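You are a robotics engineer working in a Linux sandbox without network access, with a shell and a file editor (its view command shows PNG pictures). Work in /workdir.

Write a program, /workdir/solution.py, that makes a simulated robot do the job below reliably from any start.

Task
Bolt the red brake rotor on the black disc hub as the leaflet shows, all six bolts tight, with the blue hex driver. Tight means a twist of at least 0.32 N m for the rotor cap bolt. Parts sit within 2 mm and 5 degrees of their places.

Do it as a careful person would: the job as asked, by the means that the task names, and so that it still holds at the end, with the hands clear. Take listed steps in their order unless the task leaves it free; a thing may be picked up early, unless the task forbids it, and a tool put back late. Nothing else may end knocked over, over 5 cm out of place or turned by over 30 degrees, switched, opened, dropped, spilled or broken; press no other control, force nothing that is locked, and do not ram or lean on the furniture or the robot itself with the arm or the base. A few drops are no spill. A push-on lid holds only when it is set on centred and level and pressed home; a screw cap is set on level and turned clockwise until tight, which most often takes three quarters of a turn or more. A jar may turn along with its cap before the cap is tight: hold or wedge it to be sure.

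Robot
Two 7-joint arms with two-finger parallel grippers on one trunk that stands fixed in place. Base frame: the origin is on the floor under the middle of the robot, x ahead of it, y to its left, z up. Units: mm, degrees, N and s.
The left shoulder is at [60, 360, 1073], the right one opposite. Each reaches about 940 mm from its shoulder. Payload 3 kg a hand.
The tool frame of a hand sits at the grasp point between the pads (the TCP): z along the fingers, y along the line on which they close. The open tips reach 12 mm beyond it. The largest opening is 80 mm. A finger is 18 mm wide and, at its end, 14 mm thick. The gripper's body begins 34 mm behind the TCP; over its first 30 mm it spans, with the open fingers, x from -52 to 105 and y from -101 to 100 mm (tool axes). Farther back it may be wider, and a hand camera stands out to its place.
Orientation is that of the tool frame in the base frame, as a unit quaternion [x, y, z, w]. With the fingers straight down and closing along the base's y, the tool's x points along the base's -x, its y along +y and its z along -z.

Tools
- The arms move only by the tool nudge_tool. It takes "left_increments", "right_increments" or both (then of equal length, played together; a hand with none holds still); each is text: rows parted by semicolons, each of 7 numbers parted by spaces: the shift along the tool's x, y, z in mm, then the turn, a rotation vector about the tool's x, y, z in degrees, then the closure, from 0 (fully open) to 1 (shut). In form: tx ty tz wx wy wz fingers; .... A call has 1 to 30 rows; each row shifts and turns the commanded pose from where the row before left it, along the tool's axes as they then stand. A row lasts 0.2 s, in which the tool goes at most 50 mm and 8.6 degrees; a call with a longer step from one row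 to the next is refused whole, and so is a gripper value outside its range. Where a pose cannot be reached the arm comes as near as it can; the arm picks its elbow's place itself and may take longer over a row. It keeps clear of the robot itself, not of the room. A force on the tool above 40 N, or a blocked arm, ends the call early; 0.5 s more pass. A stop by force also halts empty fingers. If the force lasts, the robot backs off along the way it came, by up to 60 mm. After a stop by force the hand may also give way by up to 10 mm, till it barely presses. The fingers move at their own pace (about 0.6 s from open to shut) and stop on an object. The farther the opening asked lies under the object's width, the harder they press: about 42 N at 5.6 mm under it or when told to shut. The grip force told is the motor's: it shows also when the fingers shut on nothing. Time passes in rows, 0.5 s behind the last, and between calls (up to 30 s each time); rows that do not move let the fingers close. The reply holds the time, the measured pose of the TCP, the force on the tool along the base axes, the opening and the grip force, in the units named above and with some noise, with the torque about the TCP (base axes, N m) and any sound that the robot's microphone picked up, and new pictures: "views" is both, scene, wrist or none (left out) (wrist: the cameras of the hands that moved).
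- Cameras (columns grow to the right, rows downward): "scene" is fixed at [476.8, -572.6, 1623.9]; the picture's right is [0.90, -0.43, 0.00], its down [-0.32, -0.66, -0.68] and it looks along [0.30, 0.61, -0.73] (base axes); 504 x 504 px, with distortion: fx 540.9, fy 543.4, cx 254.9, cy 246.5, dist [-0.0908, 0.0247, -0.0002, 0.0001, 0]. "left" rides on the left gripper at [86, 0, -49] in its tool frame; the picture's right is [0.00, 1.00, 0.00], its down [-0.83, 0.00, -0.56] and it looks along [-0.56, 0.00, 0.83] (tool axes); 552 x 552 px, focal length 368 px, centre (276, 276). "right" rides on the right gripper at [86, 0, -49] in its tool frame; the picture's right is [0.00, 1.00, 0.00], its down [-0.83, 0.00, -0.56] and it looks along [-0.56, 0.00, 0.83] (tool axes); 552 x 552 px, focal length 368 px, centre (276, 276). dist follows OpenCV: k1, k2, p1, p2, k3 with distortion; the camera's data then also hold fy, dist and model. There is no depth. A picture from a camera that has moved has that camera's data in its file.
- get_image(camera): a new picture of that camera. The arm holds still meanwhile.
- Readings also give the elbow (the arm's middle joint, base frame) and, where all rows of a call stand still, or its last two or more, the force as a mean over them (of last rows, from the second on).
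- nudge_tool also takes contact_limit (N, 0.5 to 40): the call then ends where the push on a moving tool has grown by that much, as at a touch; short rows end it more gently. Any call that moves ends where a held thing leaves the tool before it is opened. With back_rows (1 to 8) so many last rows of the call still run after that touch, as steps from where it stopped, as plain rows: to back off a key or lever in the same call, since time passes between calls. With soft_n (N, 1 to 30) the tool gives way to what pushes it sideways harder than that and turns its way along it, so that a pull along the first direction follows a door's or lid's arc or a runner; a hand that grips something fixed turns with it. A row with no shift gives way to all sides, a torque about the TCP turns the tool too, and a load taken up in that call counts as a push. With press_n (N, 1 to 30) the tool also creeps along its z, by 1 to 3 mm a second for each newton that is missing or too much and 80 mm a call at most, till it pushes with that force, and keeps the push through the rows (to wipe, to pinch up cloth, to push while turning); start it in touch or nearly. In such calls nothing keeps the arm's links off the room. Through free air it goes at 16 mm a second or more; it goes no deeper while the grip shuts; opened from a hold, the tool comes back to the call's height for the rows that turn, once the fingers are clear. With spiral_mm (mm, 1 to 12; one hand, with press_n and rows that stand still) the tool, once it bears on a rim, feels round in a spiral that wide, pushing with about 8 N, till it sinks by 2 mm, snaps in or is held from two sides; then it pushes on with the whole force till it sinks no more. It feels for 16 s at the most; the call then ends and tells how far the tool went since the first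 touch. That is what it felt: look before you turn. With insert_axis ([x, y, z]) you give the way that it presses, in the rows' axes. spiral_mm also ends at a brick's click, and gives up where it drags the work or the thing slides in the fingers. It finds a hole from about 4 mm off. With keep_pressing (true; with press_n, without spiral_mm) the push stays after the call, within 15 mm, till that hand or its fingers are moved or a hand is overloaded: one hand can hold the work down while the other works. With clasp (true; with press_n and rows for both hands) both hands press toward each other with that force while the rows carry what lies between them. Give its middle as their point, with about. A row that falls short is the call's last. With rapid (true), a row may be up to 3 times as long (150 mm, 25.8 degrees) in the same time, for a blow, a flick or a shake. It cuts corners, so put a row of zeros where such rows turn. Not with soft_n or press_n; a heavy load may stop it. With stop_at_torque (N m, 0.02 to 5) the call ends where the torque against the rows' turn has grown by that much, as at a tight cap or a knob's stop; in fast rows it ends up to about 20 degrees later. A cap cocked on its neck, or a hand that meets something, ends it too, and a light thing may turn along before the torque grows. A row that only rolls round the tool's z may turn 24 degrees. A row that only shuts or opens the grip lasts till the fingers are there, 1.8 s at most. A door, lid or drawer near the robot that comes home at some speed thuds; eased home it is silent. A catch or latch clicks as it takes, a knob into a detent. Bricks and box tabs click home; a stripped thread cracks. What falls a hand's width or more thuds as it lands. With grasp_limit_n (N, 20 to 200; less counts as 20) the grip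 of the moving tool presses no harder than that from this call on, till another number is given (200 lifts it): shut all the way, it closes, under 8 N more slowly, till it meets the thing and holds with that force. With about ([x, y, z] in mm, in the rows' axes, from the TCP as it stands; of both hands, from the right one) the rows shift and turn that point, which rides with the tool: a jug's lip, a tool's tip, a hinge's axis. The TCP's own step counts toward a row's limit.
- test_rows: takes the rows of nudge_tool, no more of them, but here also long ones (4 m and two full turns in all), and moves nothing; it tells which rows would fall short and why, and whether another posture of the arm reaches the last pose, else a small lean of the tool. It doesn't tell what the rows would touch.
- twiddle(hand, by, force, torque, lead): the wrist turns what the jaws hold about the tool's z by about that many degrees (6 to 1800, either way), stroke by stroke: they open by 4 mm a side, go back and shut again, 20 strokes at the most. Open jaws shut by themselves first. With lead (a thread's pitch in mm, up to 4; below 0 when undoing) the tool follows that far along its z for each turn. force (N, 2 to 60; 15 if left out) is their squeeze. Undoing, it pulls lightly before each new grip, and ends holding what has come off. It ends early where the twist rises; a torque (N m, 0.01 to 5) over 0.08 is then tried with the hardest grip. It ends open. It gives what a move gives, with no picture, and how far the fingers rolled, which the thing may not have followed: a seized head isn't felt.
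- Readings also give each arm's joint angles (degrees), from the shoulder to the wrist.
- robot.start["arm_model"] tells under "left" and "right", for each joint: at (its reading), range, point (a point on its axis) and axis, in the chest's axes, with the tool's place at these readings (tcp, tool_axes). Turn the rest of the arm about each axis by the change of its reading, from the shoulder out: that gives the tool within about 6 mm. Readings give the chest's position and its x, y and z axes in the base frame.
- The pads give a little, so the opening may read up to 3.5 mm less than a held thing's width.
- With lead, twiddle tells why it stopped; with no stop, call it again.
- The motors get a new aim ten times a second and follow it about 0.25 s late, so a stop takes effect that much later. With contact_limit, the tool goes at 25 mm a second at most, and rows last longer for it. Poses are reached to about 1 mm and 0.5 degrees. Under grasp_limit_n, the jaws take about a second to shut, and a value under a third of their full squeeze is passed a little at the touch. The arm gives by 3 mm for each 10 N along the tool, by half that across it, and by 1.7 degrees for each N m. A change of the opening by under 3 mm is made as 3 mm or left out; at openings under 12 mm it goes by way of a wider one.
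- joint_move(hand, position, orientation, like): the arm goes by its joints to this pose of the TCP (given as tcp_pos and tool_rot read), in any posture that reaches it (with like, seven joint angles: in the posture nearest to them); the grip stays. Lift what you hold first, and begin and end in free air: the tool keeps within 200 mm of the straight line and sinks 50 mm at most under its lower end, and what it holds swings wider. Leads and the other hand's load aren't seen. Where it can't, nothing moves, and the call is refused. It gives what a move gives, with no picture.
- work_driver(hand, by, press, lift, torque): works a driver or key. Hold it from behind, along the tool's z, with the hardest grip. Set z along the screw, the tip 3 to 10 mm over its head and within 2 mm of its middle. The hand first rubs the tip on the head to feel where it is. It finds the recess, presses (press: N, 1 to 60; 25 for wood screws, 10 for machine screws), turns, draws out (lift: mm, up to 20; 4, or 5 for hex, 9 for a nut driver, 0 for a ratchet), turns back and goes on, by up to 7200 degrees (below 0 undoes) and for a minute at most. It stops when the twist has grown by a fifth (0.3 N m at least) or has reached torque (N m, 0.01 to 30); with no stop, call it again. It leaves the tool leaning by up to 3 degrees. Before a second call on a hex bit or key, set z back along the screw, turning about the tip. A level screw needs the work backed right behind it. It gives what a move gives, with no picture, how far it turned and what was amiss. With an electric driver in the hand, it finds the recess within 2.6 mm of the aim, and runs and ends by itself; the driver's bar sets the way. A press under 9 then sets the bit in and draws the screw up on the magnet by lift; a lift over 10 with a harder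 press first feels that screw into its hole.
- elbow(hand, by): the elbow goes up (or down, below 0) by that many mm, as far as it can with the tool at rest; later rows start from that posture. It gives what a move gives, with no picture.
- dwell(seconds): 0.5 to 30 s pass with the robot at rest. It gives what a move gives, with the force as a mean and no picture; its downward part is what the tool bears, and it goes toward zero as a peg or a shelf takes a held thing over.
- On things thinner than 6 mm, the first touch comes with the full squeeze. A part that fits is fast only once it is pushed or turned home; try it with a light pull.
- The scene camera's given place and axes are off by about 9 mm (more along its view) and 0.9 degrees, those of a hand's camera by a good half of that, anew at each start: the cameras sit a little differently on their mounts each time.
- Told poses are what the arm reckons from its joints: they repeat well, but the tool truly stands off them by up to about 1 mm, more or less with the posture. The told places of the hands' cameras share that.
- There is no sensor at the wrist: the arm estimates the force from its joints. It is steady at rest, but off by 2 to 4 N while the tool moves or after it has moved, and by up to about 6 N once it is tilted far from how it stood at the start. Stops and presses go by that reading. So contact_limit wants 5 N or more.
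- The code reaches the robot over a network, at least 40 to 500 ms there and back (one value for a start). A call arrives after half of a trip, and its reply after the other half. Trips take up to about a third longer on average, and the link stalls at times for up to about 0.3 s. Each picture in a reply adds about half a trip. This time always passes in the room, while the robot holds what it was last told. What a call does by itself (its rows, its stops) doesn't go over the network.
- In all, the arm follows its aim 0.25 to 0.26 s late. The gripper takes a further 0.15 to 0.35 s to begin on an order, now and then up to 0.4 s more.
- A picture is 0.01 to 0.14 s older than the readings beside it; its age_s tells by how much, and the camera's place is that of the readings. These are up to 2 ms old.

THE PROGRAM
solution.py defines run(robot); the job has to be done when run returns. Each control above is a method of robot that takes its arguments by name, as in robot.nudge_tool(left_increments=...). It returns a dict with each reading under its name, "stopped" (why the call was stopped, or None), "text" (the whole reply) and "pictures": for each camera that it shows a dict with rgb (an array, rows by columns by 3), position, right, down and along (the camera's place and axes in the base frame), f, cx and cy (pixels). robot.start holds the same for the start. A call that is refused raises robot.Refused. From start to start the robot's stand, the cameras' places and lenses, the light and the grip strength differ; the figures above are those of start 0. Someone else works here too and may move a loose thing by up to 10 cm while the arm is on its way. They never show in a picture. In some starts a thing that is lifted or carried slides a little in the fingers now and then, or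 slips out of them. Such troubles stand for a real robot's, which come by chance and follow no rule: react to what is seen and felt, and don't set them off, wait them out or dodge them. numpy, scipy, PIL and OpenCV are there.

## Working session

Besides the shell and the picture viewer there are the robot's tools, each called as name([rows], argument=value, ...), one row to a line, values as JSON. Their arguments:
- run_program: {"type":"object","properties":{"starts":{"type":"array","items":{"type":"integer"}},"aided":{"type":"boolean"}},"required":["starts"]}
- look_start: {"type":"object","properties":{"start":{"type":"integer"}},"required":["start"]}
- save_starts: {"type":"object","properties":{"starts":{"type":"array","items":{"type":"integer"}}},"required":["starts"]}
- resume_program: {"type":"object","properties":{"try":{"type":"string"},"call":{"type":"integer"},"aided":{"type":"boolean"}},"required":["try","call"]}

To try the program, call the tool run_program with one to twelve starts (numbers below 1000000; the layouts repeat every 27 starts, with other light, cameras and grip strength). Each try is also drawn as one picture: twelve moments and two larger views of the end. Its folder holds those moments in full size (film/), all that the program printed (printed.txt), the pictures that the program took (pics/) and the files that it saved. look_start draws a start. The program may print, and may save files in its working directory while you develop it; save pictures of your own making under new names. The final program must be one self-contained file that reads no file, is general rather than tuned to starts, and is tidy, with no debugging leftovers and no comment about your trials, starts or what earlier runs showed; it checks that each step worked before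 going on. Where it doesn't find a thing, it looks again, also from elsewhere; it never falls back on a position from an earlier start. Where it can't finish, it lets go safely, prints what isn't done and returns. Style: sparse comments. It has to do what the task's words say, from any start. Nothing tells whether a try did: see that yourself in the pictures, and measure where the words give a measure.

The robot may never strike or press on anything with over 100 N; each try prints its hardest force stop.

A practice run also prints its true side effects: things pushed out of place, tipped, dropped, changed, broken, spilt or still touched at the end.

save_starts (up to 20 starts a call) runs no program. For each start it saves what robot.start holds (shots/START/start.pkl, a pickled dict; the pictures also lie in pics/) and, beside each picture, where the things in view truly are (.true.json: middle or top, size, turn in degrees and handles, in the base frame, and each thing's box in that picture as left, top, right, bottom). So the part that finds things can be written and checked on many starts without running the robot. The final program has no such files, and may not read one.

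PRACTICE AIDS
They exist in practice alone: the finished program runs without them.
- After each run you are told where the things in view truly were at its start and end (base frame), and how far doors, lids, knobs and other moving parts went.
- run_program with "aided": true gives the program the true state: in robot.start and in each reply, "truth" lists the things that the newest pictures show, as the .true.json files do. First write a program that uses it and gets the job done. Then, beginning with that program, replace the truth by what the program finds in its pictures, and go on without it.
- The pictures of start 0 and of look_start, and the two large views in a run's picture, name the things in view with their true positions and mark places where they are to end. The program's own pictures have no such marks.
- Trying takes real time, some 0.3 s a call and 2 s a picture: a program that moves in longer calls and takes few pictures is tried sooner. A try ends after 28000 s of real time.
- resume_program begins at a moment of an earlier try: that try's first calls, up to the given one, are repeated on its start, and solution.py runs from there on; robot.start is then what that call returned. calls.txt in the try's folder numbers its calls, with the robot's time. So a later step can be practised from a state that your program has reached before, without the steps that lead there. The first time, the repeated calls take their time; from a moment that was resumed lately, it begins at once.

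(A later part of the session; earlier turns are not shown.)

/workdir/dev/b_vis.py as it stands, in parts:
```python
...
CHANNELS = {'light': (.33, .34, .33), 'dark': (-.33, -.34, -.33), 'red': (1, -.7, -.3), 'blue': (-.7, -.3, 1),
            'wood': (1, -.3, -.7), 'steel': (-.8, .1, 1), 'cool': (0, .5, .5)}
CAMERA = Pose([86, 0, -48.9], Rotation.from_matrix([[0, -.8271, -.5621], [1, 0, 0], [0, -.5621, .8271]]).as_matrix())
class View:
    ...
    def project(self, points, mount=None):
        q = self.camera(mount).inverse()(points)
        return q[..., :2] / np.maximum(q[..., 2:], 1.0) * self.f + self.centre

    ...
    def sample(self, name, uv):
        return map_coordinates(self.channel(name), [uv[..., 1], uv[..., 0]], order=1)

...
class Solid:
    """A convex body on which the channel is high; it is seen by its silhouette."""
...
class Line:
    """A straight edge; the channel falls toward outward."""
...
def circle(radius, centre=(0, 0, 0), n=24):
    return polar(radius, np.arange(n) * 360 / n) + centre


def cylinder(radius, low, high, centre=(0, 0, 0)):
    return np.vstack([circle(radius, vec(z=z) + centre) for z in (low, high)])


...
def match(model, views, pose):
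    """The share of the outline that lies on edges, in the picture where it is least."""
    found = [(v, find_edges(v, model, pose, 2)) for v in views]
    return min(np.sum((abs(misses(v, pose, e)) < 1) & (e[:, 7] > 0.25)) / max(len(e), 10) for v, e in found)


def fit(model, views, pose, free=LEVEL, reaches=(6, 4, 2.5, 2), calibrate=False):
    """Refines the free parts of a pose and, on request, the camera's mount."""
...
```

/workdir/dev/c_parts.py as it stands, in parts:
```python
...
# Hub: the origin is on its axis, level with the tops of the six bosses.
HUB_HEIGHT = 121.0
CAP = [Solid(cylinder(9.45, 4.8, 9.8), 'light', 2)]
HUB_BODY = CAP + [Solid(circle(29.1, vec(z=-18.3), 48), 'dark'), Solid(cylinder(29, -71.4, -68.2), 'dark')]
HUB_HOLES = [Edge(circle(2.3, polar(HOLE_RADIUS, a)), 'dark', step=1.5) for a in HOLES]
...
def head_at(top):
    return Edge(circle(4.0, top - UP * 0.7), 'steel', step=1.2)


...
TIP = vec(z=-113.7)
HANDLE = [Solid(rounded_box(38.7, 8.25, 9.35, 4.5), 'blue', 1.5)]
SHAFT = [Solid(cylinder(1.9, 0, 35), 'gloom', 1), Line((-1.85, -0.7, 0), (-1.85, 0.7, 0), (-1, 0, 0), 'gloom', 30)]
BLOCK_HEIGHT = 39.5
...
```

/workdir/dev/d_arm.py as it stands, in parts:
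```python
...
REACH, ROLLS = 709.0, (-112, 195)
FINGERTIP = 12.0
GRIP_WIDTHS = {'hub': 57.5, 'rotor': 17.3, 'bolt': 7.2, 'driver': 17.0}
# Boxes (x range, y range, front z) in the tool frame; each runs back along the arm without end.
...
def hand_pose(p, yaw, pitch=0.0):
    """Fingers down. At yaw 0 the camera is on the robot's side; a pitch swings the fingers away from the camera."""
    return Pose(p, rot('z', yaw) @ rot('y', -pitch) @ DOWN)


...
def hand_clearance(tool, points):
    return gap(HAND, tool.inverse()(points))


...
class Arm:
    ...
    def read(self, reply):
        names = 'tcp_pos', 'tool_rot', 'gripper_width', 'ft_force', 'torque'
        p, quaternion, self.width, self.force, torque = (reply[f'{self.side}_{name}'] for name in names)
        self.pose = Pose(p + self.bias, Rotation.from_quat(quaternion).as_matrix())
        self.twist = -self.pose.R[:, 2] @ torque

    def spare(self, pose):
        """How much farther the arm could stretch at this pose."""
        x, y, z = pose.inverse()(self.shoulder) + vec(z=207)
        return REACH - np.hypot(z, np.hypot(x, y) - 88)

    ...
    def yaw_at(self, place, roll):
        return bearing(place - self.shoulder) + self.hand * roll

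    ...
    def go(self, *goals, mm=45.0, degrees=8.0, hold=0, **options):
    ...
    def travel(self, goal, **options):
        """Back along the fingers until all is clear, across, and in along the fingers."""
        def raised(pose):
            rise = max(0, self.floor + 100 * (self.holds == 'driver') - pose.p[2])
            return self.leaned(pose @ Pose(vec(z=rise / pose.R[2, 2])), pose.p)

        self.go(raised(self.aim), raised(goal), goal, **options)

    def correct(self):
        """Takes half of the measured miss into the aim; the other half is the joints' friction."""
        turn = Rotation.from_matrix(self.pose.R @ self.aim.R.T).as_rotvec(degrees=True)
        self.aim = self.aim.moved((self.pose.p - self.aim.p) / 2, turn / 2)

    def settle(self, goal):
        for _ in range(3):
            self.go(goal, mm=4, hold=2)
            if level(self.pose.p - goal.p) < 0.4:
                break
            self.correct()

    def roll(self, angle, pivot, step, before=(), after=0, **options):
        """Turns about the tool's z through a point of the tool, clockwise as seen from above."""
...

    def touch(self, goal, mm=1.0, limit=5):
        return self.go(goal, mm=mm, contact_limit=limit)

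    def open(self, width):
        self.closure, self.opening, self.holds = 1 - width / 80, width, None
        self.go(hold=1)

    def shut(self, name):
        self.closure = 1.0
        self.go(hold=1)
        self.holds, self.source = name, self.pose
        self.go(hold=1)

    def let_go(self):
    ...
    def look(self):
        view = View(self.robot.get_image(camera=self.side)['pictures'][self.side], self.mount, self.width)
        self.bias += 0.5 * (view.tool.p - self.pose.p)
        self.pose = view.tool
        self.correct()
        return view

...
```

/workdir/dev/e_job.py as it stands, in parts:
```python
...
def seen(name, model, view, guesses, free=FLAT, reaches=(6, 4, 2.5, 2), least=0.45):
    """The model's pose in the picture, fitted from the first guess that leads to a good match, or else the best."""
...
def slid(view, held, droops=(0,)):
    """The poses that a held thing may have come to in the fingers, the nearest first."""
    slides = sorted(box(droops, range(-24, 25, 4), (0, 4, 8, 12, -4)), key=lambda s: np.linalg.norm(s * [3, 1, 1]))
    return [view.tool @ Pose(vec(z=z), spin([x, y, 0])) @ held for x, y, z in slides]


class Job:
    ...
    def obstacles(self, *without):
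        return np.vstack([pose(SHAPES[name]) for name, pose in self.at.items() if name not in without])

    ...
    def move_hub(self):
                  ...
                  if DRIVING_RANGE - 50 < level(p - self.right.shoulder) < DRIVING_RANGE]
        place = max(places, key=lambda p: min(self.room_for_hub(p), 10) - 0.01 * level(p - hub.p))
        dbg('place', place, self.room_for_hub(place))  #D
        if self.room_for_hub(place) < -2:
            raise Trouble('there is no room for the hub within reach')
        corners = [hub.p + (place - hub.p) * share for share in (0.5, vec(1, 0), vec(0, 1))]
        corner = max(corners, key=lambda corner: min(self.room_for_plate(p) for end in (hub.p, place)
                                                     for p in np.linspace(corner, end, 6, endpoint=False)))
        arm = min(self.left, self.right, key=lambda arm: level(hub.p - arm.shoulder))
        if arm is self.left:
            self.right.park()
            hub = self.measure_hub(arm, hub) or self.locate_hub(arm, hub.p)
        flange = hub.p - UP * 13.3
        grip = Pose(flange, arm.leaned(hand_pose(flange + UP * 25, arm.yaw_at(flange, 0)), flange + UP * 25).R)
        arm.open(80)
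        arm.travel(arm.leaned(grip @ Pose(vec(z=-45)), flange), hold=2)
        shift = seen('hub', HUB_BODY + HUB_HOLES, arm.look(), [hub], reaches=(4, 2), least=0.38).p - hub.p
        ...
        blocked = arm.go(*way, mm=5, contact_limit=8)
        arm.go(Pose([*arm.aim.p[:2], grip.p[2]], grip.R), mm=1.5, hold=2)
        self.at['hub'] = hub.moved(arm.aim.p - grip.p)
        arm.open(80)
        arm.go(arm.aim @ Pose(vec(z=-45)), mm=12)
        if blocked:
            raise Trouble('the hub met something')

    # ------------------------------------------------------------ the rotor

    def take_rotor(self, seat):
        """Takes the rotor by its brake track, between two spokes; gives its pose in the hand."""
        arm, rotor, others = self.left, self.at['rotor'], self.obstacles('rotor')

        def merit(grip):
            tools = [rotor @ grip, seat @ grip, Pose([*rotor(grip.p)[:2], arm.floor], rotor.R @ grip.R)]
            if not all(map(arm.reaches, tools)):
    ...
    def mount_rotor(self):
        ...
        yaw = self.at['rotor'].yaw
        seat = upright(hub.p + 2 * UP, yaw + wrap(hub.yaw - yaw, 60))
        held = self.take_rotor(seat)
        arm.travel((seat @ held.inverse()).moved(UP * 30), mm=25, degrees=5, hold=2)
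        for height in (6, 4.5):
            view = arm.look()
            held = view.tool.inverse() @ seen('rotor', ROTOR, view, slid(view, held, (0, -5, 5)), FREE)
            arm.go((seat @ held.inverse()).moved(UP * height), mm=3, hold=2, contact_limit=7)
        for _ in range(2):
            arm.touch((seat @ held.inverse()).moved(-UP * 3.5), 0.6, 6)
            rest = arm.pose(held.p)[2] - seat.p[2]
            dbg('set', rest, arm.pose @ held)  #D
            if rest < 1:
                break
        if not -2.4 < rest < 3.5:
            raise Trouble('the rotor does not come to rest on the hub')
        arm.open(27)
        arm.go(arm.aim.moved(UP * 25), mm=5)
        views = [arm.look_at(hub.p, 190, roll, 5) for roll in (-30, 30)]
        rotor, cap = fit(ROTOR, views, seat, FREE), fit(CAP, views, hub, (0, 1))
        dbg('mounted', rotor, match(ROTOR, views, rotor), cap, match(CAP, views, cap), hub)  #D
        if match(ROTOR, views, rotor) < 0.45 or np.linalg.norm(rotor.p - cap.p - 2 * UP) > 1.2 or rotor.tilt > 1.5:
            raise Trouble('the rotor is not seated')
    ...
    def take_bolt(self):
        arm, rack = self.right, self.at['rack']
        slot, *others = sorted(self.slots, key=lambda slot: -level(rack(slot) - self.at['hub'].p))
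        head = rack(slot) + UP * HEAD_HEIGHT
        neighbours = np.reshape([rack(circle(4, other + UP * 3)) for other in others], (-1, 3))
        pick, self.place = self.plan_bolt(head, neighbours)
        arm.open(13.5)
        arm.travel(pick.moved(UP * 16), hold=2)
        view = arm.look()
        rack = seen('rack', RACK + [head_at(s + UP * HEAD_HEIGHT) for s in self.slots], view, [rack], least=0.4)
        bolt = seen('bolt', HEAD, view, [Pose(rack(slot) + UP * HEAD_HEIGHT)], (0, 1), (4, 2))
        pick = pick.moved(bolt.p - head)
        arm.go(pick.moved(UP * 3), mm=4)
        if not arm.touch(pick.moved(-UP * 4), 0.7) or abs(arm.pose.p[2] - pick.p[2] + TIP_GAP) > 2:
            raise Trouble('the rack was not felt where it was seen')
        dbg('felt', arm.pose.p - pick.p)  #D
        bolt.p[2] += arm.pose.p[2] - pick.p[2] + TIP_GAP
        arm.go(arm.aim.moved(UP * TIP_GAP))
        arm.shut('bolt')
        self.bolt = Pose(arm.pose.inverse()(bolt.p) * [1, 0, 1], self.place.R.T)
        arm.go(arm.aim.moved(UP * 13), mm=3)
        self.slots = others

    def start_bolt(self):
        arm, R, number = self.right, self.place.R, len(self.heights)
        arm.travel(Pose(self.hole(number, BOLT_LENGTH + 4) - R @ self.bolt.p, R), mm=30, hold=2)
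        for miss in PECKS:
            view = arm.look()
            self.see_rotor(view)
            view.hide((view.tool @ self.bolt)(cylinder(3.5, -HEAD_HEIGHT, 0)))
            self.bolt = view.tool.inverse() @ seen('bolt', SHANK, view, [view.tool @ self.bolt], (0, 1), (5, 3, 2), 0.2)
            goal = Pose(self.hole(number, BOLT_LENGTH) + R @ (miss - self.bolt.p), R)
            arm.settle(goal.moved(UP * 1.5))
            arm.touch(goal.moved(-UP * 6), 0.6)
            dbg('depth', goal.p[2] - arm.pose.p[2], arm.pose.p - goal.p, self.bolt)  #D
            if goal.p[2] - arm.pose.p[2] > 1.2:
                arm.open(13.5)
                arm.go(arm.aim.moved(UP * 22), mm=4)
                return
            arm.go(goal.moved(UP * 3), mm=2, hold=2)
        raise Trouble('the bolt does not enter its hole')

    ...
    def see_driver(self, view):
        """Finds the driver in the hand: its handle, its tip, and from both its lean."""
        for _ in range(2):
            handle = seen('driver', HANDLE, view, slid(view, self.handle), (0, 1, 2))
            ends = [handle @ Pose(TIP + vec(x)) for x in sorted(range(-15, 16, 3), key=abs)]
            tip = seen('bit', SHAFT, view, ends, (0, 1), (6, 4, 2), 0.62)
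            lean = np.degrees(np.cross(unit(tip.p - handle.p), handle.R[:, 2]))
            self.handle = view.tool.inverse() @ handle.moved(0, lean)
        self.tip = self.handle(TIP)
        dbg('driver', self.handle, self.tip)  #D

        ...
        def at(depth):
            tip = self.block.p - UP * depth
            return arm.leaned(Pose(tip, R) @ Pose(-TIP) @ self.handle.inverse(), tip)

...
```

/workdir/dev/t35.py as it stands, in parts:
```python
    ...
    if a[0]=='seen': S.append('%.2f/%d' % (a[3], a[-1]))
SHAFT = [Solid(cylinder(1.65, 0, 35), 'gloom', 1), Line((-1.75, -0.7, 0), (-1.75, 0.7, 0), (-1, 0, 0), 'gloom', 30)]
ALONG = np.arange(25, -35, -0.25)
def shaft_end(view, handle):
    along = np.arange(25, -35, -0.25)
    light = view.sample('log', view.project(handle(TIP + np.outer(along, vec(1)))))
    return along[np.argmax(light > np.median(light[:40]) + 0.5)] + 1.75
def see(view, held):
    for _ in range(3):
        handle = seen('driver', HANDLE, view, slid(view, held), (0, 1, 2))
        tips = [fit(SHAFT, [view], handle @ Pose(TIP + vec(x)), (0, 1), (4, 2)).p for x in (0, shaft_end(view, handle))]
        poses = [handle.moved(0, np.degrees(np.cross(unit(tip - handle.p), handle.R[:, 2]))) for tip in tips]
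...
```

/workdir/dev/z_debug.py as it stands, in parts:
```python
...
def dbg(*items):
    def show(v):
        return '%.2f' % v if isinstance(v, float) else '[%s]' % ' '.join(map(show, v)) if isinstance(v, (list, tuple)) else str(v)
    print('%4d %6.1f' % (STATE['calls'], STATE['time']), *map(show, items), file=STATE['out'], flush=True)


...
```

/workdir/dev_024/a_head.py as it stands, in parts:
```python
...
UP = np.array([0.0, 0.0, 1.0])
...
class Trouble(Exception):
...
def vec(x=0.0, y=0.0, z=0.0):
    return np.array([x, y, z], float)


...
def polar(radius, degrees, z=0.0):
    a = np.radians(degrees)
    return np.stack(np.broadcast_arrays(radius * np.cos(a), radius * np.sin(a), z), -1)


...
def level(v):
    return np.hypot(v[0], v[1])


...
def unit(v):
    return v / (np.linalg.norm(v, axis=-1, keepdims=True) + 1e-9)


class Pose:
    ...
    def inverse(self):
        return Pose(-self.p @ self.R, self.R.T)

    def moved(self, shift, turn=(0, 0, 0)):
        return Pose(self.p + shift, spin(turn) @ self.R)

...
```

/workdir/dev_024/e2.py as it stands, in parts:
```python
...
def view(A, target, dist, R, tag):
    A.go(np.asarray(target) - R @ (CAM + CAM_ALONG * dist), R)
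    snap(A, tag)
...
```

```bash
cd /workdir; cp -r dev dev_031; python3 - <<'E'
import re
def sub(f, a, b):
    s = open(f).read(); assert s.count(a) == 1, (f, a, s.count(a)); open(f,'w').write(s.replace(a, b))
def between(f, a, b, new):
    s = open(f).read(); i = s.index(a); j = s.index(b, i); open(f,'w').write(s[:i] + new + s[j:])

sub('dev/b_vis.py', """'wood': (1, -.3, -.7), 'steel': (-.8, .1, 1), 'cool': (0, .5, .5)}""", """'wood': (1, -.3, -.7), 'cool': (0, .5, .5)}""")
sub('dev/c_parts.py', "'steel', step=1.2", "'cool', step=1.2")
sub('dev/c_parts.py', "HUB_HEIGHT = 121.0\n", "HUB_HEIGHT, UNDER_FLANGE = 121.0, -21.6\n")
sub('dev/c_parts.py', """HUB_BODY = CAP + [Solid(circle(29.1, vec(z=-18.3), 48), 'dark'), Solid(cylinder(29, -71.4, -68.2), 'dark')]""",
 """FLANGES = [Solid(cylinder(29, z, z + 3.3), 'dark') for z in (UNDER_FLANGE, -71.5)]
HUB_BODY = CAP + FLANGES""")
sub('dev/c_parts.py', """SHAFT = [Solid(cylinder(1.9, 0, 35), 'gloom', 1), Line((-1.85, -0.7, 0), (-1.85, 0.7, 0), (-1, 0, 0), 'gloom', 30)]""",
 """SHAFT = [Solid(cylinder(1.65, 0, 35), 'gloom', 1), Line((-1.75, -0.7, 0), (-1.75, 0.7, 0), (-1, 0, 0), 'gloom', 30)]""")
s = open('dev/c_parts.py').read()
s += '''

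def shaft_end(view, handle):
    """Follows the dark shaft outward; gives how far its end lies off the model's tip, along the handle."""
    along = np.arange(25, -35, -0.25)
    light = view.sample('log', view.project(handle(TIP + np.outer(along, vec(1)))))
    return along[np.argmax(light > np.median(light[:40]) + 0.5)] + 1.75
'''
open('dev/c_parts.py','w').write(s)

sub('dev/d_arm.py', "GRIP_WIDTHS = {'hub': 57.5, 'rotor'", "GRIP_WIDTHS = {'rotor'")
sub('dev/d_arm.py', "FINGERTIP = 12.0\n", "FINGERTIP, PAD_HEEL = 12.0, vec(-9, 0, -4.75)\n")
between('dev/d_arm.py', "    def touch(self", "    def open(self", '''    def touch(self, goal, mm=1.0, limit=5):
        """Goes toward the goal until something is in the way; tells whether something is."""
        way = unit(goal.p - self.aim.p)
        for _ in range(3):
            before = self.pose.p
            if not self.go(goal, mm=mm, contact_limit=limit) or (self.pose.p - before) @ way < 1:
                break
        blocked = (goal.p - self.pose.p) @ way > 2
        if blocked:
            self.aim = self.pose
        return blocked

''')

between('dev/e_job.py', "        arm = min(self.left, self.right, key=lambda arm: level(hub.p", "    # ------------------------------------------------------------ the rotor", '''        self.carry_hub(hub, [corner, place])

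    def carry_hub(self, hub, stations):
        """The hub is too heavy to pinch, so it hangs by its flange on the heels of the pads."""
        arm, others = self.right, self.obstacles('hub')

        def hook(yaw):
            R = hand_pose(hub.p, yaw, 40).R
            return Pose(hub.p + polar(-13.5, yaw, UNDER_FLANGE - 2.5) - R @ PAD_HEEL, R)

        yaw = max((arm.yaw_at(hub.p, roll) for roll in (0, -20, 20, -40, 40)),
                  key=lambda yaw: min(hand_clearance(hook(yaw), others), 15, arm.spare(hook(yaw).moved(UP * 30))))
        ahead = polar(1, yaw)
        arm.open(80)
        arm.travel(hook(yaw) @ Pose(vec(z=-45)), hold=2)
        hub = seen('hub', FLANGES, arm.look(), [hub], (0, 1), least=0.34)
        grip = hook(yaw)
        if arm.touch(grip, 3, 8):
            raise Trouble('the fingers met the hub')
        arm.settle(grip)
        try:
            arm.open(38)
            unloaded, grip = arm.force[2], grip.moved(3 * ahead)
            arm.go(grip.moved(UP * 2), grip.moved(UP * 28), mm=2, hold=3)
            dbg('borne', unloaded - arm.force[2], arm.width)  #D
            if arm.width > 40 or unloaded - arm.force[2] < 10:
                raise Trouble('the hub does not hang on the fingers')
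            for station in stations:
                if arm.touch(grip.moved(station - hub.p + 25 * ahead + UP * 28), 5, 9):
                    raise Trouble('the hub met something')
        finally:
            self.set_hub_down(Pose([*arm.aim.p[:2], grip.p[2]], grip.R), ahead)
        self.at['hub'] = hub.moved(stations[-1] - hub.p)

    def set_hub_down(self, grip, ahead):
        """The hub hangs aslant and lands on its far edge; the hand comes back with it as it rights itself."""
        arm = self.right
        free = grip.moved(-28 * ahead - UP)
        if arm.pose.p[2] > grip.p[2] + 8:
            arm.go(grip.moved(UP * 22), grip.moved(UP * 8 - 24 * ahead), mm=1.5)
        arm.settle(free)
        for _ in range(3):
            if arm.pose.p[2] > free.p[2] + 1.5:
                arm.correct()
                arm.go(free, hold=2)
        arm.open(80)
        if arm.touch(free @ Pose(vec(z=-45)), 4, 7):
            raise Trouble('the fingers do not come free of the hub')

''')

sub('dev/e_job.py', """            if goal.p[2] - arm.pose.p[2] > 1.2:
                arm.open(13.5)
                arm.go(arm.aim.moved(UP * 22), mm=4)
                return
            arm.go(goal.moved(UP * 3), mm=2, hold=2)
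""", """            low = arm.pose
            arm.go(low.moved(UP * 3), mm=1.5, hold=2)
            dbg('rise', arm.pose.p[2] - low.p[2])  #D
            if arm.pose.p[2] - low.p[2] < 1.5:  # its thread holds against a light pull
                arm.go(low)
                arm.open(13.5)
                arm.go(low.moved(UP * 22), mm=4)
                return
            arm.go(goal.moved(UP * 3), mm=2, hold=2)
""")

between('dev/e_job.py', "        for _ in range(2):\n            handle = seen('driver'", "        self.tip = self.handle(TIP)\n        dbg", '''        for _ in range(3):
            handle = seen('driver', HANDLE, view, slid(view, self.handle), (0, 1, 2))
            tips = [fit(SHAFT, [view], handle @ Pose(TIP + vec(x)), (0, 1), (4, 2)) for x in (0, shaft_end(view, handle))]
            poses = [handle.moved(0, np.degrees(np.cross(unit(tip.p - handle.p), handle.R[:, 2]))) for tip in tips]
            kept, swung = (match(HANDLE, [view], fit(HANDLE, [view], pose, (0, 1, 2))) for pose in poses)
            self.handle = view.tool.inverse() @ poses[int(swung > kept + 0.06)]
''')
sub('dev/e_job.py', """        for _ in range(2):
            arm.touch((seat @ held.inverse()).moved(-UP * 3.5), 0.6, 6)
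            rest = arm.pose(held.p)[2] - seat.p[2]
            dbg('set', rest, arm.pose @ held)  #D
            if rest < 1:
                break
""", """        arm.touch((seat @ held.inverse()).moved(-UP * 4), 0.6, 6)
        rest = arm.pose(held.p)[2] - seat.p[2]
        dbg('set', rest, arm.pose @ held)  #D
""")
sub('dev/e_job.py', "if not arm.touch(pick.moved(-UP * 4), 0.7) or", "if not arm.touch(pick.moved(-UP * 4.5), 0.7) or")
E
grep -n "touch(" dev/e_job.py; ./build.sh
```

```text
207:        if arm.touch(grip, 3, 8):
218:                if arm.touch(grip.moved(station - hub.p + 25 * ahead + UP * 28), 5, 9):
236:        if arm.touch(free @ Pose(vec(z=-45)), 4, 7):
256:        if arm.touch(rotor @ grip, 4, 8):
277:        arm.touch((seat @ held.inverse()).moved(-UP * 4), 0.6, 6)
332:        if not arm.touch(pick.moved(-UP * 4.5), 0.7) or abs(arm.pose.p[2] - pick.p[2] + TIP_GAP) > 2:
352:            arm.touch(goal.moved(-UP * 6), 0.6)
397:        if arm.touch(grip, 5, 8):
428:            if not arm.touch(arm.pose.moved(UP * 8), 2, 7):
478:            if not arm.touch(at(6), 1):
484:        arm.touch(at(BLOCK_HEIGHT + 3), 1)
1252 solution.py
```

```bash
cd /workdir && ls && wc -l dev/*.py solution.py && cat build.sh resume.sh && ls runs | tail -30
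```

```text
build.sh
dev
dev_018
dev_024
dev_031
pics
resume.sh
runs
shots
solution.py
start0
v
    75 dev/a_head.py
   257 dev/b_vis.py
    60 dev/base.py
   109 dev/c_parts.py
   180 dev/d_arm.py
    27 dev/e1.py
    14 dev/e10.py
    34 dev/e2.py
    21 dev/e3.py
    26 dev/e4.py
    21 dev/e5.py
    20 dev/e6.py
    17 dev/e7.py
    15 dev/e8.py
    27 dev/e9.py
   533 dev/e_job.py
    56 dev/load.py
    16 dev/log.py
    44 dev/m1.py
    25 dev/m2.py
    33 dev/m3.py
    12 dev/m4.py
     8 dev/mont.py
    13 dev/multi.py
    35 dev/off.py
    12 dev/show.py
    19 dev/t1.py
    24 dev/t10.py
    15 dev/t11.py
    11 dev/t12.py
    13 dev/t13.py
    11 dev/t14.py
    10 dev/t15.py
    20 dev/t16.py
    31 dev/t2.py
    21 dev/t20.py
    28 dev/t21.py
    13 dev/t22.py
    12 dev/t23.py
    21 dev/t24.py
    14 dev/t25.py
     8 dev/t26.py
    17 dev/t27.py
    12 dev/t28.py
    58 dev/t3.py
    15 dev/t30.py
    12 dev/t31.py
    22 dev/t32.py
    10 dev/t33.py
    25 dev/t34.py
    44 dev/t35.py
    13 dev/t36.py
    13 dev/t4.py
    12 dev/t5.py
    14 dev/t6.py
    11 dev/t7.py
    13 dev/t8.py
    15 dev/t9.py
    98 dev/z_debug.py
  1252 solution.py
  3617 total
#!/bin/bash
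# build.sh [final | extra files]
cd /workdir
if [ "$1" = final ]; then cat dev/{a_head,b_vis,c_parts,d_arm,e_job}.py | grep -v '#D$' > solution.py
else cat dev/{a_head,b_vis,c_parts,d_arm,e_job,z_debug}.py "$@" > solution.py; fi
python3 -c "import ast;ast.parse(open('solution.py').read())" && wc -l solution.py
#!/bin/bash
# resume.sh STATE_FILE [python lines file]: builds a solution that goes on from that state
cd /workdir
python3 - "$1" <<'PY' > /tmp/resume.py
import sys, base64
print("import base64\n_state = pickle.loads(base64.b64decode(%r))\nJob = lambda robot: restored(robot, _state)" % base64.b64encode(open(sys.argv[1], 'rb').read()))
PY
./build.sh /tmp/resume.py $2
022_start102
022_start103
022_start104
022_start105
022_start106
022_start107
022_start108
022_start109
022_start110
022_start111
023_start104
024_start108
025_start100
025_start101
025_start102
025_start104
025_start105
025_start106
025_start107
025_start108
025_start109
025_start110
025_start111
025_start2
026_start104
027_start104
028_start104
029_start104
030_start104
031_start104
```

```bash
cd /workdir && cat dev/a_head.py dev/b_vis.py
```

```text
"""Bolts the brake rotor on the disc hub: the left arm sets the rotor, the right arm fits and drives the bolts."""
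import cv2
import numpy as np
from scipy.ndimage import map_coordinates
from scipy.optimize import least_squares
from scipy.spatial.transform import Rotation

UP = np.array([0.0, 0.0, 1.0])
DOWN = np.diag([-1.0, 1.0, -1.0])


class Trouble(Exception):
    pass


def vec(x=0.0, y=0.0, z=0.0):
    return np.array([x, y, z], float)


def rot(axis, degrees):
    return Rotation.from_euler(axis, degrees, degrees=True).as_matrix()


def spin(vector):
    return Rotation.from_rotvec(vector, degrees=True).as_matrix()


def polar(radius, degrees, z=0.0):
    a = np.radians(degrees)
    return np.stack(np.broadcast_arrays(radius * np.cos(a), radius * np.sin(a), z), -1)


def bearing(v):
    return np.degrees(np.arctan2(v[1], v[0]))


def level(v):
    return np.hypot(v[0], v[1])


def wrap(angle, period=360.0):
    return (angle + period / 2) % period - period / 2


def unit(v):
    return v / (np.linalg.norm(v, axis=-1, keepdims=True) + 1e-9)


class Pose:
    def __init__(self, p, R=np.eye(3)):
        self.p, self.R = np.array(p, float), np.array(R, float)

    def __call__(self, points):
        return np.asarray(points, float) @ self.R.T + self.p

    def __matmul__(self, other):
        return Pose(self(other.p), self.R @ other.R)

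    def inverse(self):
        return Pose(-self.p @ self.R, self.R.T)

    def moved(self, shift, turn=(0, 0, 0)):
        return Pose(self.p + shift, spin(turn) @ self.R)

    @property
    def yaw(self):
        return bearing(self.R[:, 0])

    @property
    def tilt(self):
        return np.degrees(np.arccos(min(1.0, abs(self.R[2, 2]))))


def upright(p, yaw):
    return Pose(p, rot('z', yaw))


# ---------------------------------------------------------------- pictures

CHANNELS = {'light': (.33, .34, .33), 'dark': (-.33, -.34, -.33), 'red': (1, -.7, -.3), 'blue': (-.7, -.3, 1),
            'wood': (1, -.3, -.7), 'cool': (0, .5, .5)}
CAMERA = Pose([86, 0, -48.9], Rotation.from_matrix([[0, -.8271, -.5621], [1, 0, 0], [0, -.5621, .8271]]).as_matrix())


class View:
    """A hand camera's picture. mount, the camera's offset from its told place, is shared by its pictures."""

    def __init__(self, picture, mount, opening):
        axes = np.array([picture['right'], picture['down'], picture['along']]).T
        self.told = Pose(picture['position'], Rotation.from_matrix(axes).as_matrix())
        self.tool = self.told @ CAMERA.inverse()
        self.rgb = picture['rgb'].astype(np.float32)
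        self.f, self.centre = picture['f'], np.array([picture['cx'], picture['cy']]) - 0.5
        self.mount, self.opening = mount, opening
        self.cache = {'all': np.ones(self.rgb.shape[:2], np.float32)}
        self.cache['free'] = self.cache['all'].copy()
        for side in (1, -1):
            for ys, zs in (((-.5, 15), (-5, 12)), ((8, 30), (-34, -4))):
                self.hide(self.tool(box((-9.5, 9.5), side * (opening / 2 + np.array(ys)), zs)))

    def hide(self, solid):
        cv2.fillConvexPoly(self.cache['free'], cv2.convexHull(self.project(solid).astype(np.int32)), 0)

    def camera(self, mount=None):
        mount = self.mount if mount is None else mount
        return self.told @ Pose(mount[:3], spin(mount[3:]))

    def project(self, points, mount=None):
        q = self.camera(mount).inverse()(points)
        return q[..., :2] / np.maximum(q[..., 2:], 1.0) * self.f + self.centre

    def channel(self, name):
        if name not in self.cache:
            if name in CHANNELS:
                image = cv2.GaussianBlur(self.rgb @ np.float32(CHANNELS[name]), (0, 0), 0.7)
            elif name == 'black':
                light = self.channel('light')
                image = np.clip(2.6 - 3 * light / np.median(light), 0, 1)
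            elif name == 'log':
                image = np.log(self.channel('light') + 8)
            elif name == 'gloom':
                image = -60 * self.channel('log')
            else:
                image = self.channel(name[:-4]) / (self.channel('light') + 15)
            self.cache[name] = image
        return self.cache[name]

    def sample(self, name, uv):
        return map_coordinates(self.channel(name), [uv[..., 1], uv[..., 0]], order=1)

    def plan(self, name, centre, half, step):
        """The level plane through centre as seen from above (rows along y), and where the picture covers it."""
        axis = np.arange(-half, half + step / 2, step)
        grid = np.dstack([*np.meshgrid(axis, axis), np.zeros((len(axis),) * 2)]) + centre
        uv = self.project(grid).astype(np.float32)
        image, free = (cv2.remap(self.channel(n), uv[..., 0], uv[..., 1], cv2.INTER_LINEAR) for n in (name, 'free'))
        return image, free > 0.99


class Edge:
    """A closed flat outline, counterclockwise round where the channel is high, on a wall that deep."""

    def __init__(self, points, channel, wall=0.0, step=4.0):
        ring = np.vstack([points, points[:1]])
        s = np.r_[0, np.cumsum(np.linalg.norm(np.diff(ring, axis=0), axis=1))]
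        at = np.linspace(0, s[-1], max(6, int(s[-1] / step)), endpoint=False) + 0.3

        def on_ring(d):
            return np.stack([np.interp(d, s, ring[:, i], period=s[-1]) for i in range(3)], -1)

        self.points, self.tangents = on_ring(at), unit(on_ring(at + step / 4) - on_ring(at - step / 4))
        self.channel, self.wall = channel, wall

    def samples(self, camera):
        outward = np.cross(self.tangents, UP)
        sight = self.points - camera.p
        shows_wall = np.sum(outward * sight, 1) < 0
        normals = unit(np.cross(sight, self.tangents))
        return self.points - np.outer(shows_wall, UP) * self.wall, normals


class Solid:
    """A convex body on which the channel is high; it is seen by its silhouette."""

    def __init__(self, points, channel, step=4.0):
        self.points, self.channel, self.step = np.reshape(points, (-1, 3)), channel, step

    def samples(self, camera):
        q = camera.inverse()(self.points)
        hull = cv2.convexHull(np.float32(q[:, :2] / np.maximum(q[:, 2:], 1.0)), returnPoints=False).ravel()
        ring = self.points[np.r_[hull, hull[0]]]
        s = np.r_[0, np.cumsum(np.linalg.norm(np.diff(ring, axis=0), axis=1))]
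        at = np.arange(self.step / 2, s[-1], self.step)
        points = np.stack([np.interp(at, s, ring[:, i]) for i in range(3)], -1)
        tangents = np.diff(ring, axis=0)[np.searchsorted(s, at) - 1]
        return points, unit(np.cross(tangents, points - camera.p))


class Line:
    """A straight edge; the channel falls toward outward."""

    def __init__(self, start, end, outward, channel, n=10):
        self.points, self.outward, self.channel = np.linspace(start, end, n), outward, channel

    def samples(self, camera):
        normals = unit(np.cross(self.points - camera.p, self.points[-1] - self.points[0]))
        return self.points, normals * np.sign(normals @ self.outward)[:, None]


def circle(radius, centre=(0, 0, 0), n=24):
    return polar(radius, np.arange(n) * 360 / n) + centre


def cylinder(radius, low, high, centre=(0, 0, 0)):
    return np.vstack([circle(radius, vec(z=z) + centre) for z in (low, high)])


def box(xs, ys, zs):
    return np.array([[x, y, z] for x in xs for y in ys for z in zs], float)


def find_edges(view, model, pose, reach, within='free'):
    """Model points in view, their normals in the picture, and the best edge within reach pixels of each."""
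    camera = pose.inverse() @ view.camera()
    offsets = np.arange(-reach - 1.5, reach + 1.6, 0.5)
    found = []
    for channel in sorted({piece.channel for piece in model}):
        points, normals = map(np.vstack, zip(*(piece.samples(camera) for piece in model if piece.channel == channel)))
        uv = view.project(pose(points))
        normals = unit((normals @ camera.R)[:, :2])
        line = uv[:, None] + offsets[:, None] * normals[:, None]
        seen = view.sample(within, line[:, [0, -1]]).min(1) > 0.99
        points, normals, uv, line = points[seen], normals[seen], uv[seen], line[seen]
        profile = view.sample(channel, line)
        fall, inner = profile[:, :-4] - profile[:, 4:], offsets[2:-2]
        peaks = (fall[:, 1:-1] >= fall[:, :-2]) & (fall[:, 1:-1] > fall[:, 2:])
        best = np.argmax(peaks * fall[:, 1:-1] * np.exp(-0.5 * (inner[1:-1] / reach) ** 2), 1) + 1
        row = np.arange(len(best))
        a, b, c = fall[row, best - 1], fall[row, best], fall[row, best + 1]
        offset = inner[best] + 0.25 * (a - c) / np.minimum(a - 2 * b + c, -1e-6)
        weight = peaks[row, best - 1] * np.clip((b - 2) / (4 + 0.1 * view.sample('light', uv)), 0, 1)
        found.append(np.c_[points, normals, uv + np.clip(offset, -reach, reach)[:, None] * normals, weight])
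    return np.vstack(found)


LEVEL, FLAT, FREE = (0, 1, 2, 5), (0, 1, 5), (0, 1, 2, 3, 4, 5)


def pad_outline(opening):
    edges = [((8.7, 9.55, -3), (8.7, 9.5, 9.5), (0, 1, 0)), ((-7.5, 8, -4.75), (7.5, 8, -4.75), (0, 1, 0)),
             ((8.7, 7.5, 11.06), (8.7, 1.5, 11.06), (0, 0, 1)), ((-8.7, 1.5, -4.3), (-8.7, 6.5, -4.3), (-1, 0, 0))]
    return [Line(*((np.add(p, vec(y=opening / 2)) * side) for p in (a, b)), np.multiply(out, side), 'dark')
            for side in ([1, 1, 1], [1, -1, 1]) for a, b, out in edges]


def softened(miss, scale):
    return np.sign(miss) * scale * np.sqrt(np.log1p((miss / scale) ** 2))


def misses(view, pose, edges, mount=None):
    return np.sum((view.project(pose(edges[:, :3]), mount) - edges[:, 5:7]) * edges[:, 3:5], 1)


def match(model, views, pose):
    """The share of the outline that lies on edges, in the picture where it is least."""
    found = [(v, find_edges(v, model, pose, 2)) for v in views]
    return min(np.sum((abs(misses(v, pose, e)) < 1) & (e[:, 7] > 0.25)) / max(len(e), 10) for v, e in found)


def fit(model, views, pose, free=LEVEL, reaches=(6, 4, 2.5, 2), calibrate=False):
    """Refines the free parts of a pose and, on request, the camera's mount."""
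    mount, n = views[0].mount, len(free)

    def changed(x):
        step = np.zeros(6)
        step[list(free)] = x[:n]
        return pose.moved(step[:3], step[3:])

    def cost(x):
        at, trial = changed(x), mount + x[n:] if calibrate else None
        miss = np.concatenate([misses(v, fixed or at, e, trial) for v, fixed, e in found])
        prior = trial / np.repeat([5, .5 if model else .01], 3) if calibrate else []
        return np.r_[softened(miss, reach / 4) * np.sqrt(weights), prior, x[:n] * 0.02]

    for reach in reaches:
        found = [(v, None, find_edges(v, model, pose, reach)) for v in views if model]
        if calibrate:
            found += [(v, v.tool, find_edges(v, pad_outline(v.opening), v.tool, reach, 'all')) for v in views]
        weights = np.concatenate([e[:, 7] for _, _, e in found])
        if weights.sum() < 4:
            break
        x = least_squares(cost, np.zeros(n + 6 * calibrate), x_scale='jac', max_nfev=15).x
        pose = changed(x)
        if calibrate:
            mount += x[n:]
    return pose


def seat_camera(view):
    """Finds the camera's place on its mount from the finger pads in its picture."""
    camera = view.tool.inverse() @ view.camera()
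    points, normals = map(np.vstack, zip(*(line.samples(camera) for line in pad_outline(view.opening))))
    across = 3 * unit((normals @ camera.R)[:, :2])
    shifts = box(*[np.arange(-16, 16.5)] * 2, np.arange(-20, 20.5))
    q = camera.inverse()(points) - shifts[:, None]
    uv = np.float32(q[..., :2] / q[..., 2:] * view.f + view.centre)
    step = np.clip(view.sample('log', uv + across) - view.sample('log', uv - across), -.2, .6)
    step = step.reshape(len(shifts), 8, -1).mean(2)
    view.mount[:3] += shifts[np.argmax(step[:, [0, 1, 4, 5]].min(1) + step.mean(1))]
    fit([], [view], view.tool, (), calibrate=True)


def stencil(polygons, half, step, yaw):
    """A plan-view template from (outline, value) pairs."""
    fine, size = step / 4, int(half / step) * 2 + 1
    image = np.zeros((size * 4,) * 2, np.float32)
    for outline, value in polygons:
        pixels = (outline @ rot('z', yaw).T)[:, :2] / fine + size * 2 - 0.5
        cv2.fillPoly(image, [np.round(pixels).astype(np.int32)], value)
    return cv2.resize(image, (size, size), interpolation=cv2.INTER_AREA)


def correlate(image, template):
    return cv2.filter2D(np.float32(image), -1, template, borderType=cv2.BORDER_CONSTANT)


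def peak(score, centre, step):
    row, column = np.unravel_index(np.argmax(score), score.shape)
    return score[row, column], centre + vec(column - score.shape[1] // 2, row - score.shape[0] // 2) * step


def search(views, mark, polygons, size, centre, half, step, heights, yaws):
    """The level pose at which a template's marked parts show mark(view) and its negative parts do not."""
    templates = [stencil(polygons, size, step, yaw) for yaw in yaws]
    templates = [t / np.where(t > 0, t[t > 0].sum(), -t[t < 0].sum()) for t in templates]
    best = -1.0, None
    for z in heights:
        at = vec(centre[0], centre[1], z)
        plans = [mark(view, at, half + size, step) for view in views]
        image = sum(p * seen for p, seen in plans) / np.maximum(sum(seen for _, seen in plans), 1)
        for yaw, template in zip(yaws, templates):
            score, p = peak(correlate(image, np.float32(template)), at, step)
            if score > best[0]:
                best = score, upright(p, yaw)
    return best[1], best[0]


def tint(name, low, high):
    def mark(view, *where):
        image, seen = view.plan(name + 'ness', *where)
        return np.clip((image - low) / (high - low), 0, 1), seen
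    return mark
```

```bash
cd /workdir && cat dev/c_parts.py
```

```text
# ---------------------------------------------------------------- the parts

HOLE_RADIUS = 22.0
HOLES = -3.0 + 60 * np.arange(6)

# Rotor: the origin is the middle of its top face. A window is given by radius and the angles of its two sides.
WINDOW = np.array([[29.5, -15, 14], [31, -19.2, 19.6], [34, -18.7, 23.7], [36, -17.8, 25.9], [39, -16.1, 29.5],
                   [42, -14.5, 32.5], [45, -12.7, 35.7], [48, -11.1, 38.4], [51, -9.2, 41.3], [54, -7.5, 43.9],
                   [57, -5.6, 46.6], [60, -3.9, 48.8], [62, -2.5, 48.6], [63, 0, 46]])
WINDOWS = [np.vstack([polar(WINDOW[:, 0], WINDOW[:, 2]), polar(63, np.arange(42, 0, -4)),
                      polar(WINDOW[::-1, 0], WINDOW[::-1, 1]), polar(29.5, np.arange(-10, 14, 5))]) @ rot('z', a)
           for a in range(0, 360, 60)]
ROTOR = ([Edge(w, 'red', wall=2) for w in WINDOWS]
         + [Edge(circle(65.2, n=90), 'red'), Edge(circle(79.7, n=90), 'light', wall=0.8)]
         + [Edge(circle(2.4, polar(69 if k % 2 else 74.5, 10 * k, -0.3)), 'dark', step=2.5) for k in range(36)])
ROTOR_PLAN = [(circle(80), -1), (circle(65), 1), (circle(18), -1)] + [(w, -1) for w in WINDOWS]
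PEG_HEIGHT = 30.0


def find_rotor(views, centre, half, heights):
    guess, score = search(views, tint('red', .45, .8), ROTOR_PLAN, 82, centre, half, 2.5, heights, range(-30, 30, 5))
    return guess if score > 0.35 else None


# Hub: the origin is on its axis, level with the tops of the six bosses.
HUB_HEIGHT, UNDER_FLANGE = 121.0, -21.6
CAP = [Solid(cylinder(9.45, 4.8, 9.8), 'light', 2)]
FLANGES = [Solid(cylinder(29, z, z + 3.3), 'dark') for z in (UNDER_FLANGE, -71.5)]
HUB_BODY = CAP + FLANGES
HUB_HOLES = [Edge(circle(2.3, polar(HOLE_RADIUS, a)), 'dark', step=1.5) for a in HOLES]


def find_hub(views, centre, half, z):
    step, score = 2.0, 0
    for height, outer, inner, weight in ((-19, 27, 0, 1), (-70, 27, 0, 1), (9, 7, 0, -.7), (0, 21, 14, .7),
                                         (-19, 42, 34, -1), (-70, 42, 34, -1)):
        plans = [view.plan('black', vec(centre[0], centre[1], z + height), half + 44, step) for view in views]
        image = sum(p * seen for p, seen in plans) / np.maximum(sum(seen for _, seen in plans), 1)
        ring = stencil([(circle(outer), 1), (circle(inner), 0)], outer + 2, step, 0)
        score = score + weight * correlate(image, ring / ring.sum())
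    score, p = peak(score, vec(centre[0], centre[1], z), step)
    return Pose(p) if score > 1.0 else None


def fit_hub(views, guess):
    body = fit(HUB_BODY, views, guess, (0, 1, 2), (9, 6, 4, 2.5))

    def hole_contrast(yaw):
        holes = body.p + polar(HOLE_RADIUS, HOLES + yaw)[:, None]
        return sum(np.median(v.sample('log', v.project(holes + circle(3.5, n=12))), 1).sum()
                   - v.sample('log', v.project(holes + circle(1, n=6))).mean(1).sum() for v in views)

    yaw = max(np.arange(-30, 30), key=hole_contrast)
    return fit(HUB_BODY + HUB_HOLES, views, upright(body.p, yaw), reaches=(3, 2, 2))


def oblong(x, y):
    return np.array([[-x, -y, 0], [x, -y, 0], [x, y, 0], [-x, y, 0]], float)


# Rack: the origin is the middle of its top face; it runs along its y.
RACK_HEIGHT = 18.0
SLOTS = [vec(y=y) for y in range(70, -71, -28)]
RACK = [Solid(box((-7.1, 7.1), (-81.8, 81.8), (-RACK_HEIGHT, 0)), 'wood', 3)]


def head_at(top):
    return Edge(circle(4.0, top - UP * 0.7), 'cool', step=1.2)


# Bolt: the origin is the middle of the head's top.
HEAD_HEIGHT, BOLT_LENGTH = 5.0, 13.0
HEAD = [head_at(vec())]
SHANK = [Solid(cylinder(2.35, 0.35 - BOLT_LENGTH, -6), 'cool', 0.5)]


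def find_rack(views, centre, half, heights):
    plan = [(oblong(32, 102), -1), (oblong(8, 82), 1)]
    middles = np.asarray(heights) - RACK_HEIGHT / 2
    guess, score = search(views, tint('wood', .1, .3), plan, 108, centre, half, 2.0, middles, range(-45, 46, 3))
    return guess.moved(UP * RACK_HEIGHT / 2) if score > 0.55 else None


# Driver: the origin is the middle of the handle, which runs along its x. Block: the origin is the mouth of its hole.
def rounded_box(x, y, z, r):
    ball = np.vstack([circle(r * np.cos(a), vec(z=r * np.sin(a)), 16) for a in np.radians(np.arange(-90, 91, 22.5))])
    return box((r - x, x - r), (r - y, y - r), (r - z, z - r))[:, None] + ball


TIP = vec(z=-113.7)
HANDLE = [Solid(rounded_box(38.7, 8.25, 9.35, 4.5), 'blue', 1.5)]
SHAFT = [Solid(cylinder(1.65, 0, 35), 'gloom', 1), Line((-1.75, -0.7, 0), (-1.75, 0.7, 0), (-1, 0, 0), 'gloom', 30)]
BLOCK_HEIGHT = 39.5
BLOCK = [Solid(box((-15.9, 15.9), (-15.9, 15.9), (-BLOCK_HEIGHT, 0)), 'wood', 3)]


def find_driver(views, centre, half, heights):
    plan = [(oblong(52, 26), -1), (oblong(40, 9), 1)]
    guess, score = search(views, tint('blue', .25, .55), plan, 60, centre, half, 2.0, heights, range(0, 180, 6))
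    return guess if score > 0.45 else None


def shaft_end(view, handle):
    """Follows the dark shaft outward; gives how far its end lies off the model's tip, along the handle."""
    along = np.arange(25, -35, -0.25)
    light = view.sample('log', view.project(handle(TIP + np.outer(along, vec(1)))))
    return along[np.argmax(light > np.median(light[:40]) + 0.5)] + 1.75
```

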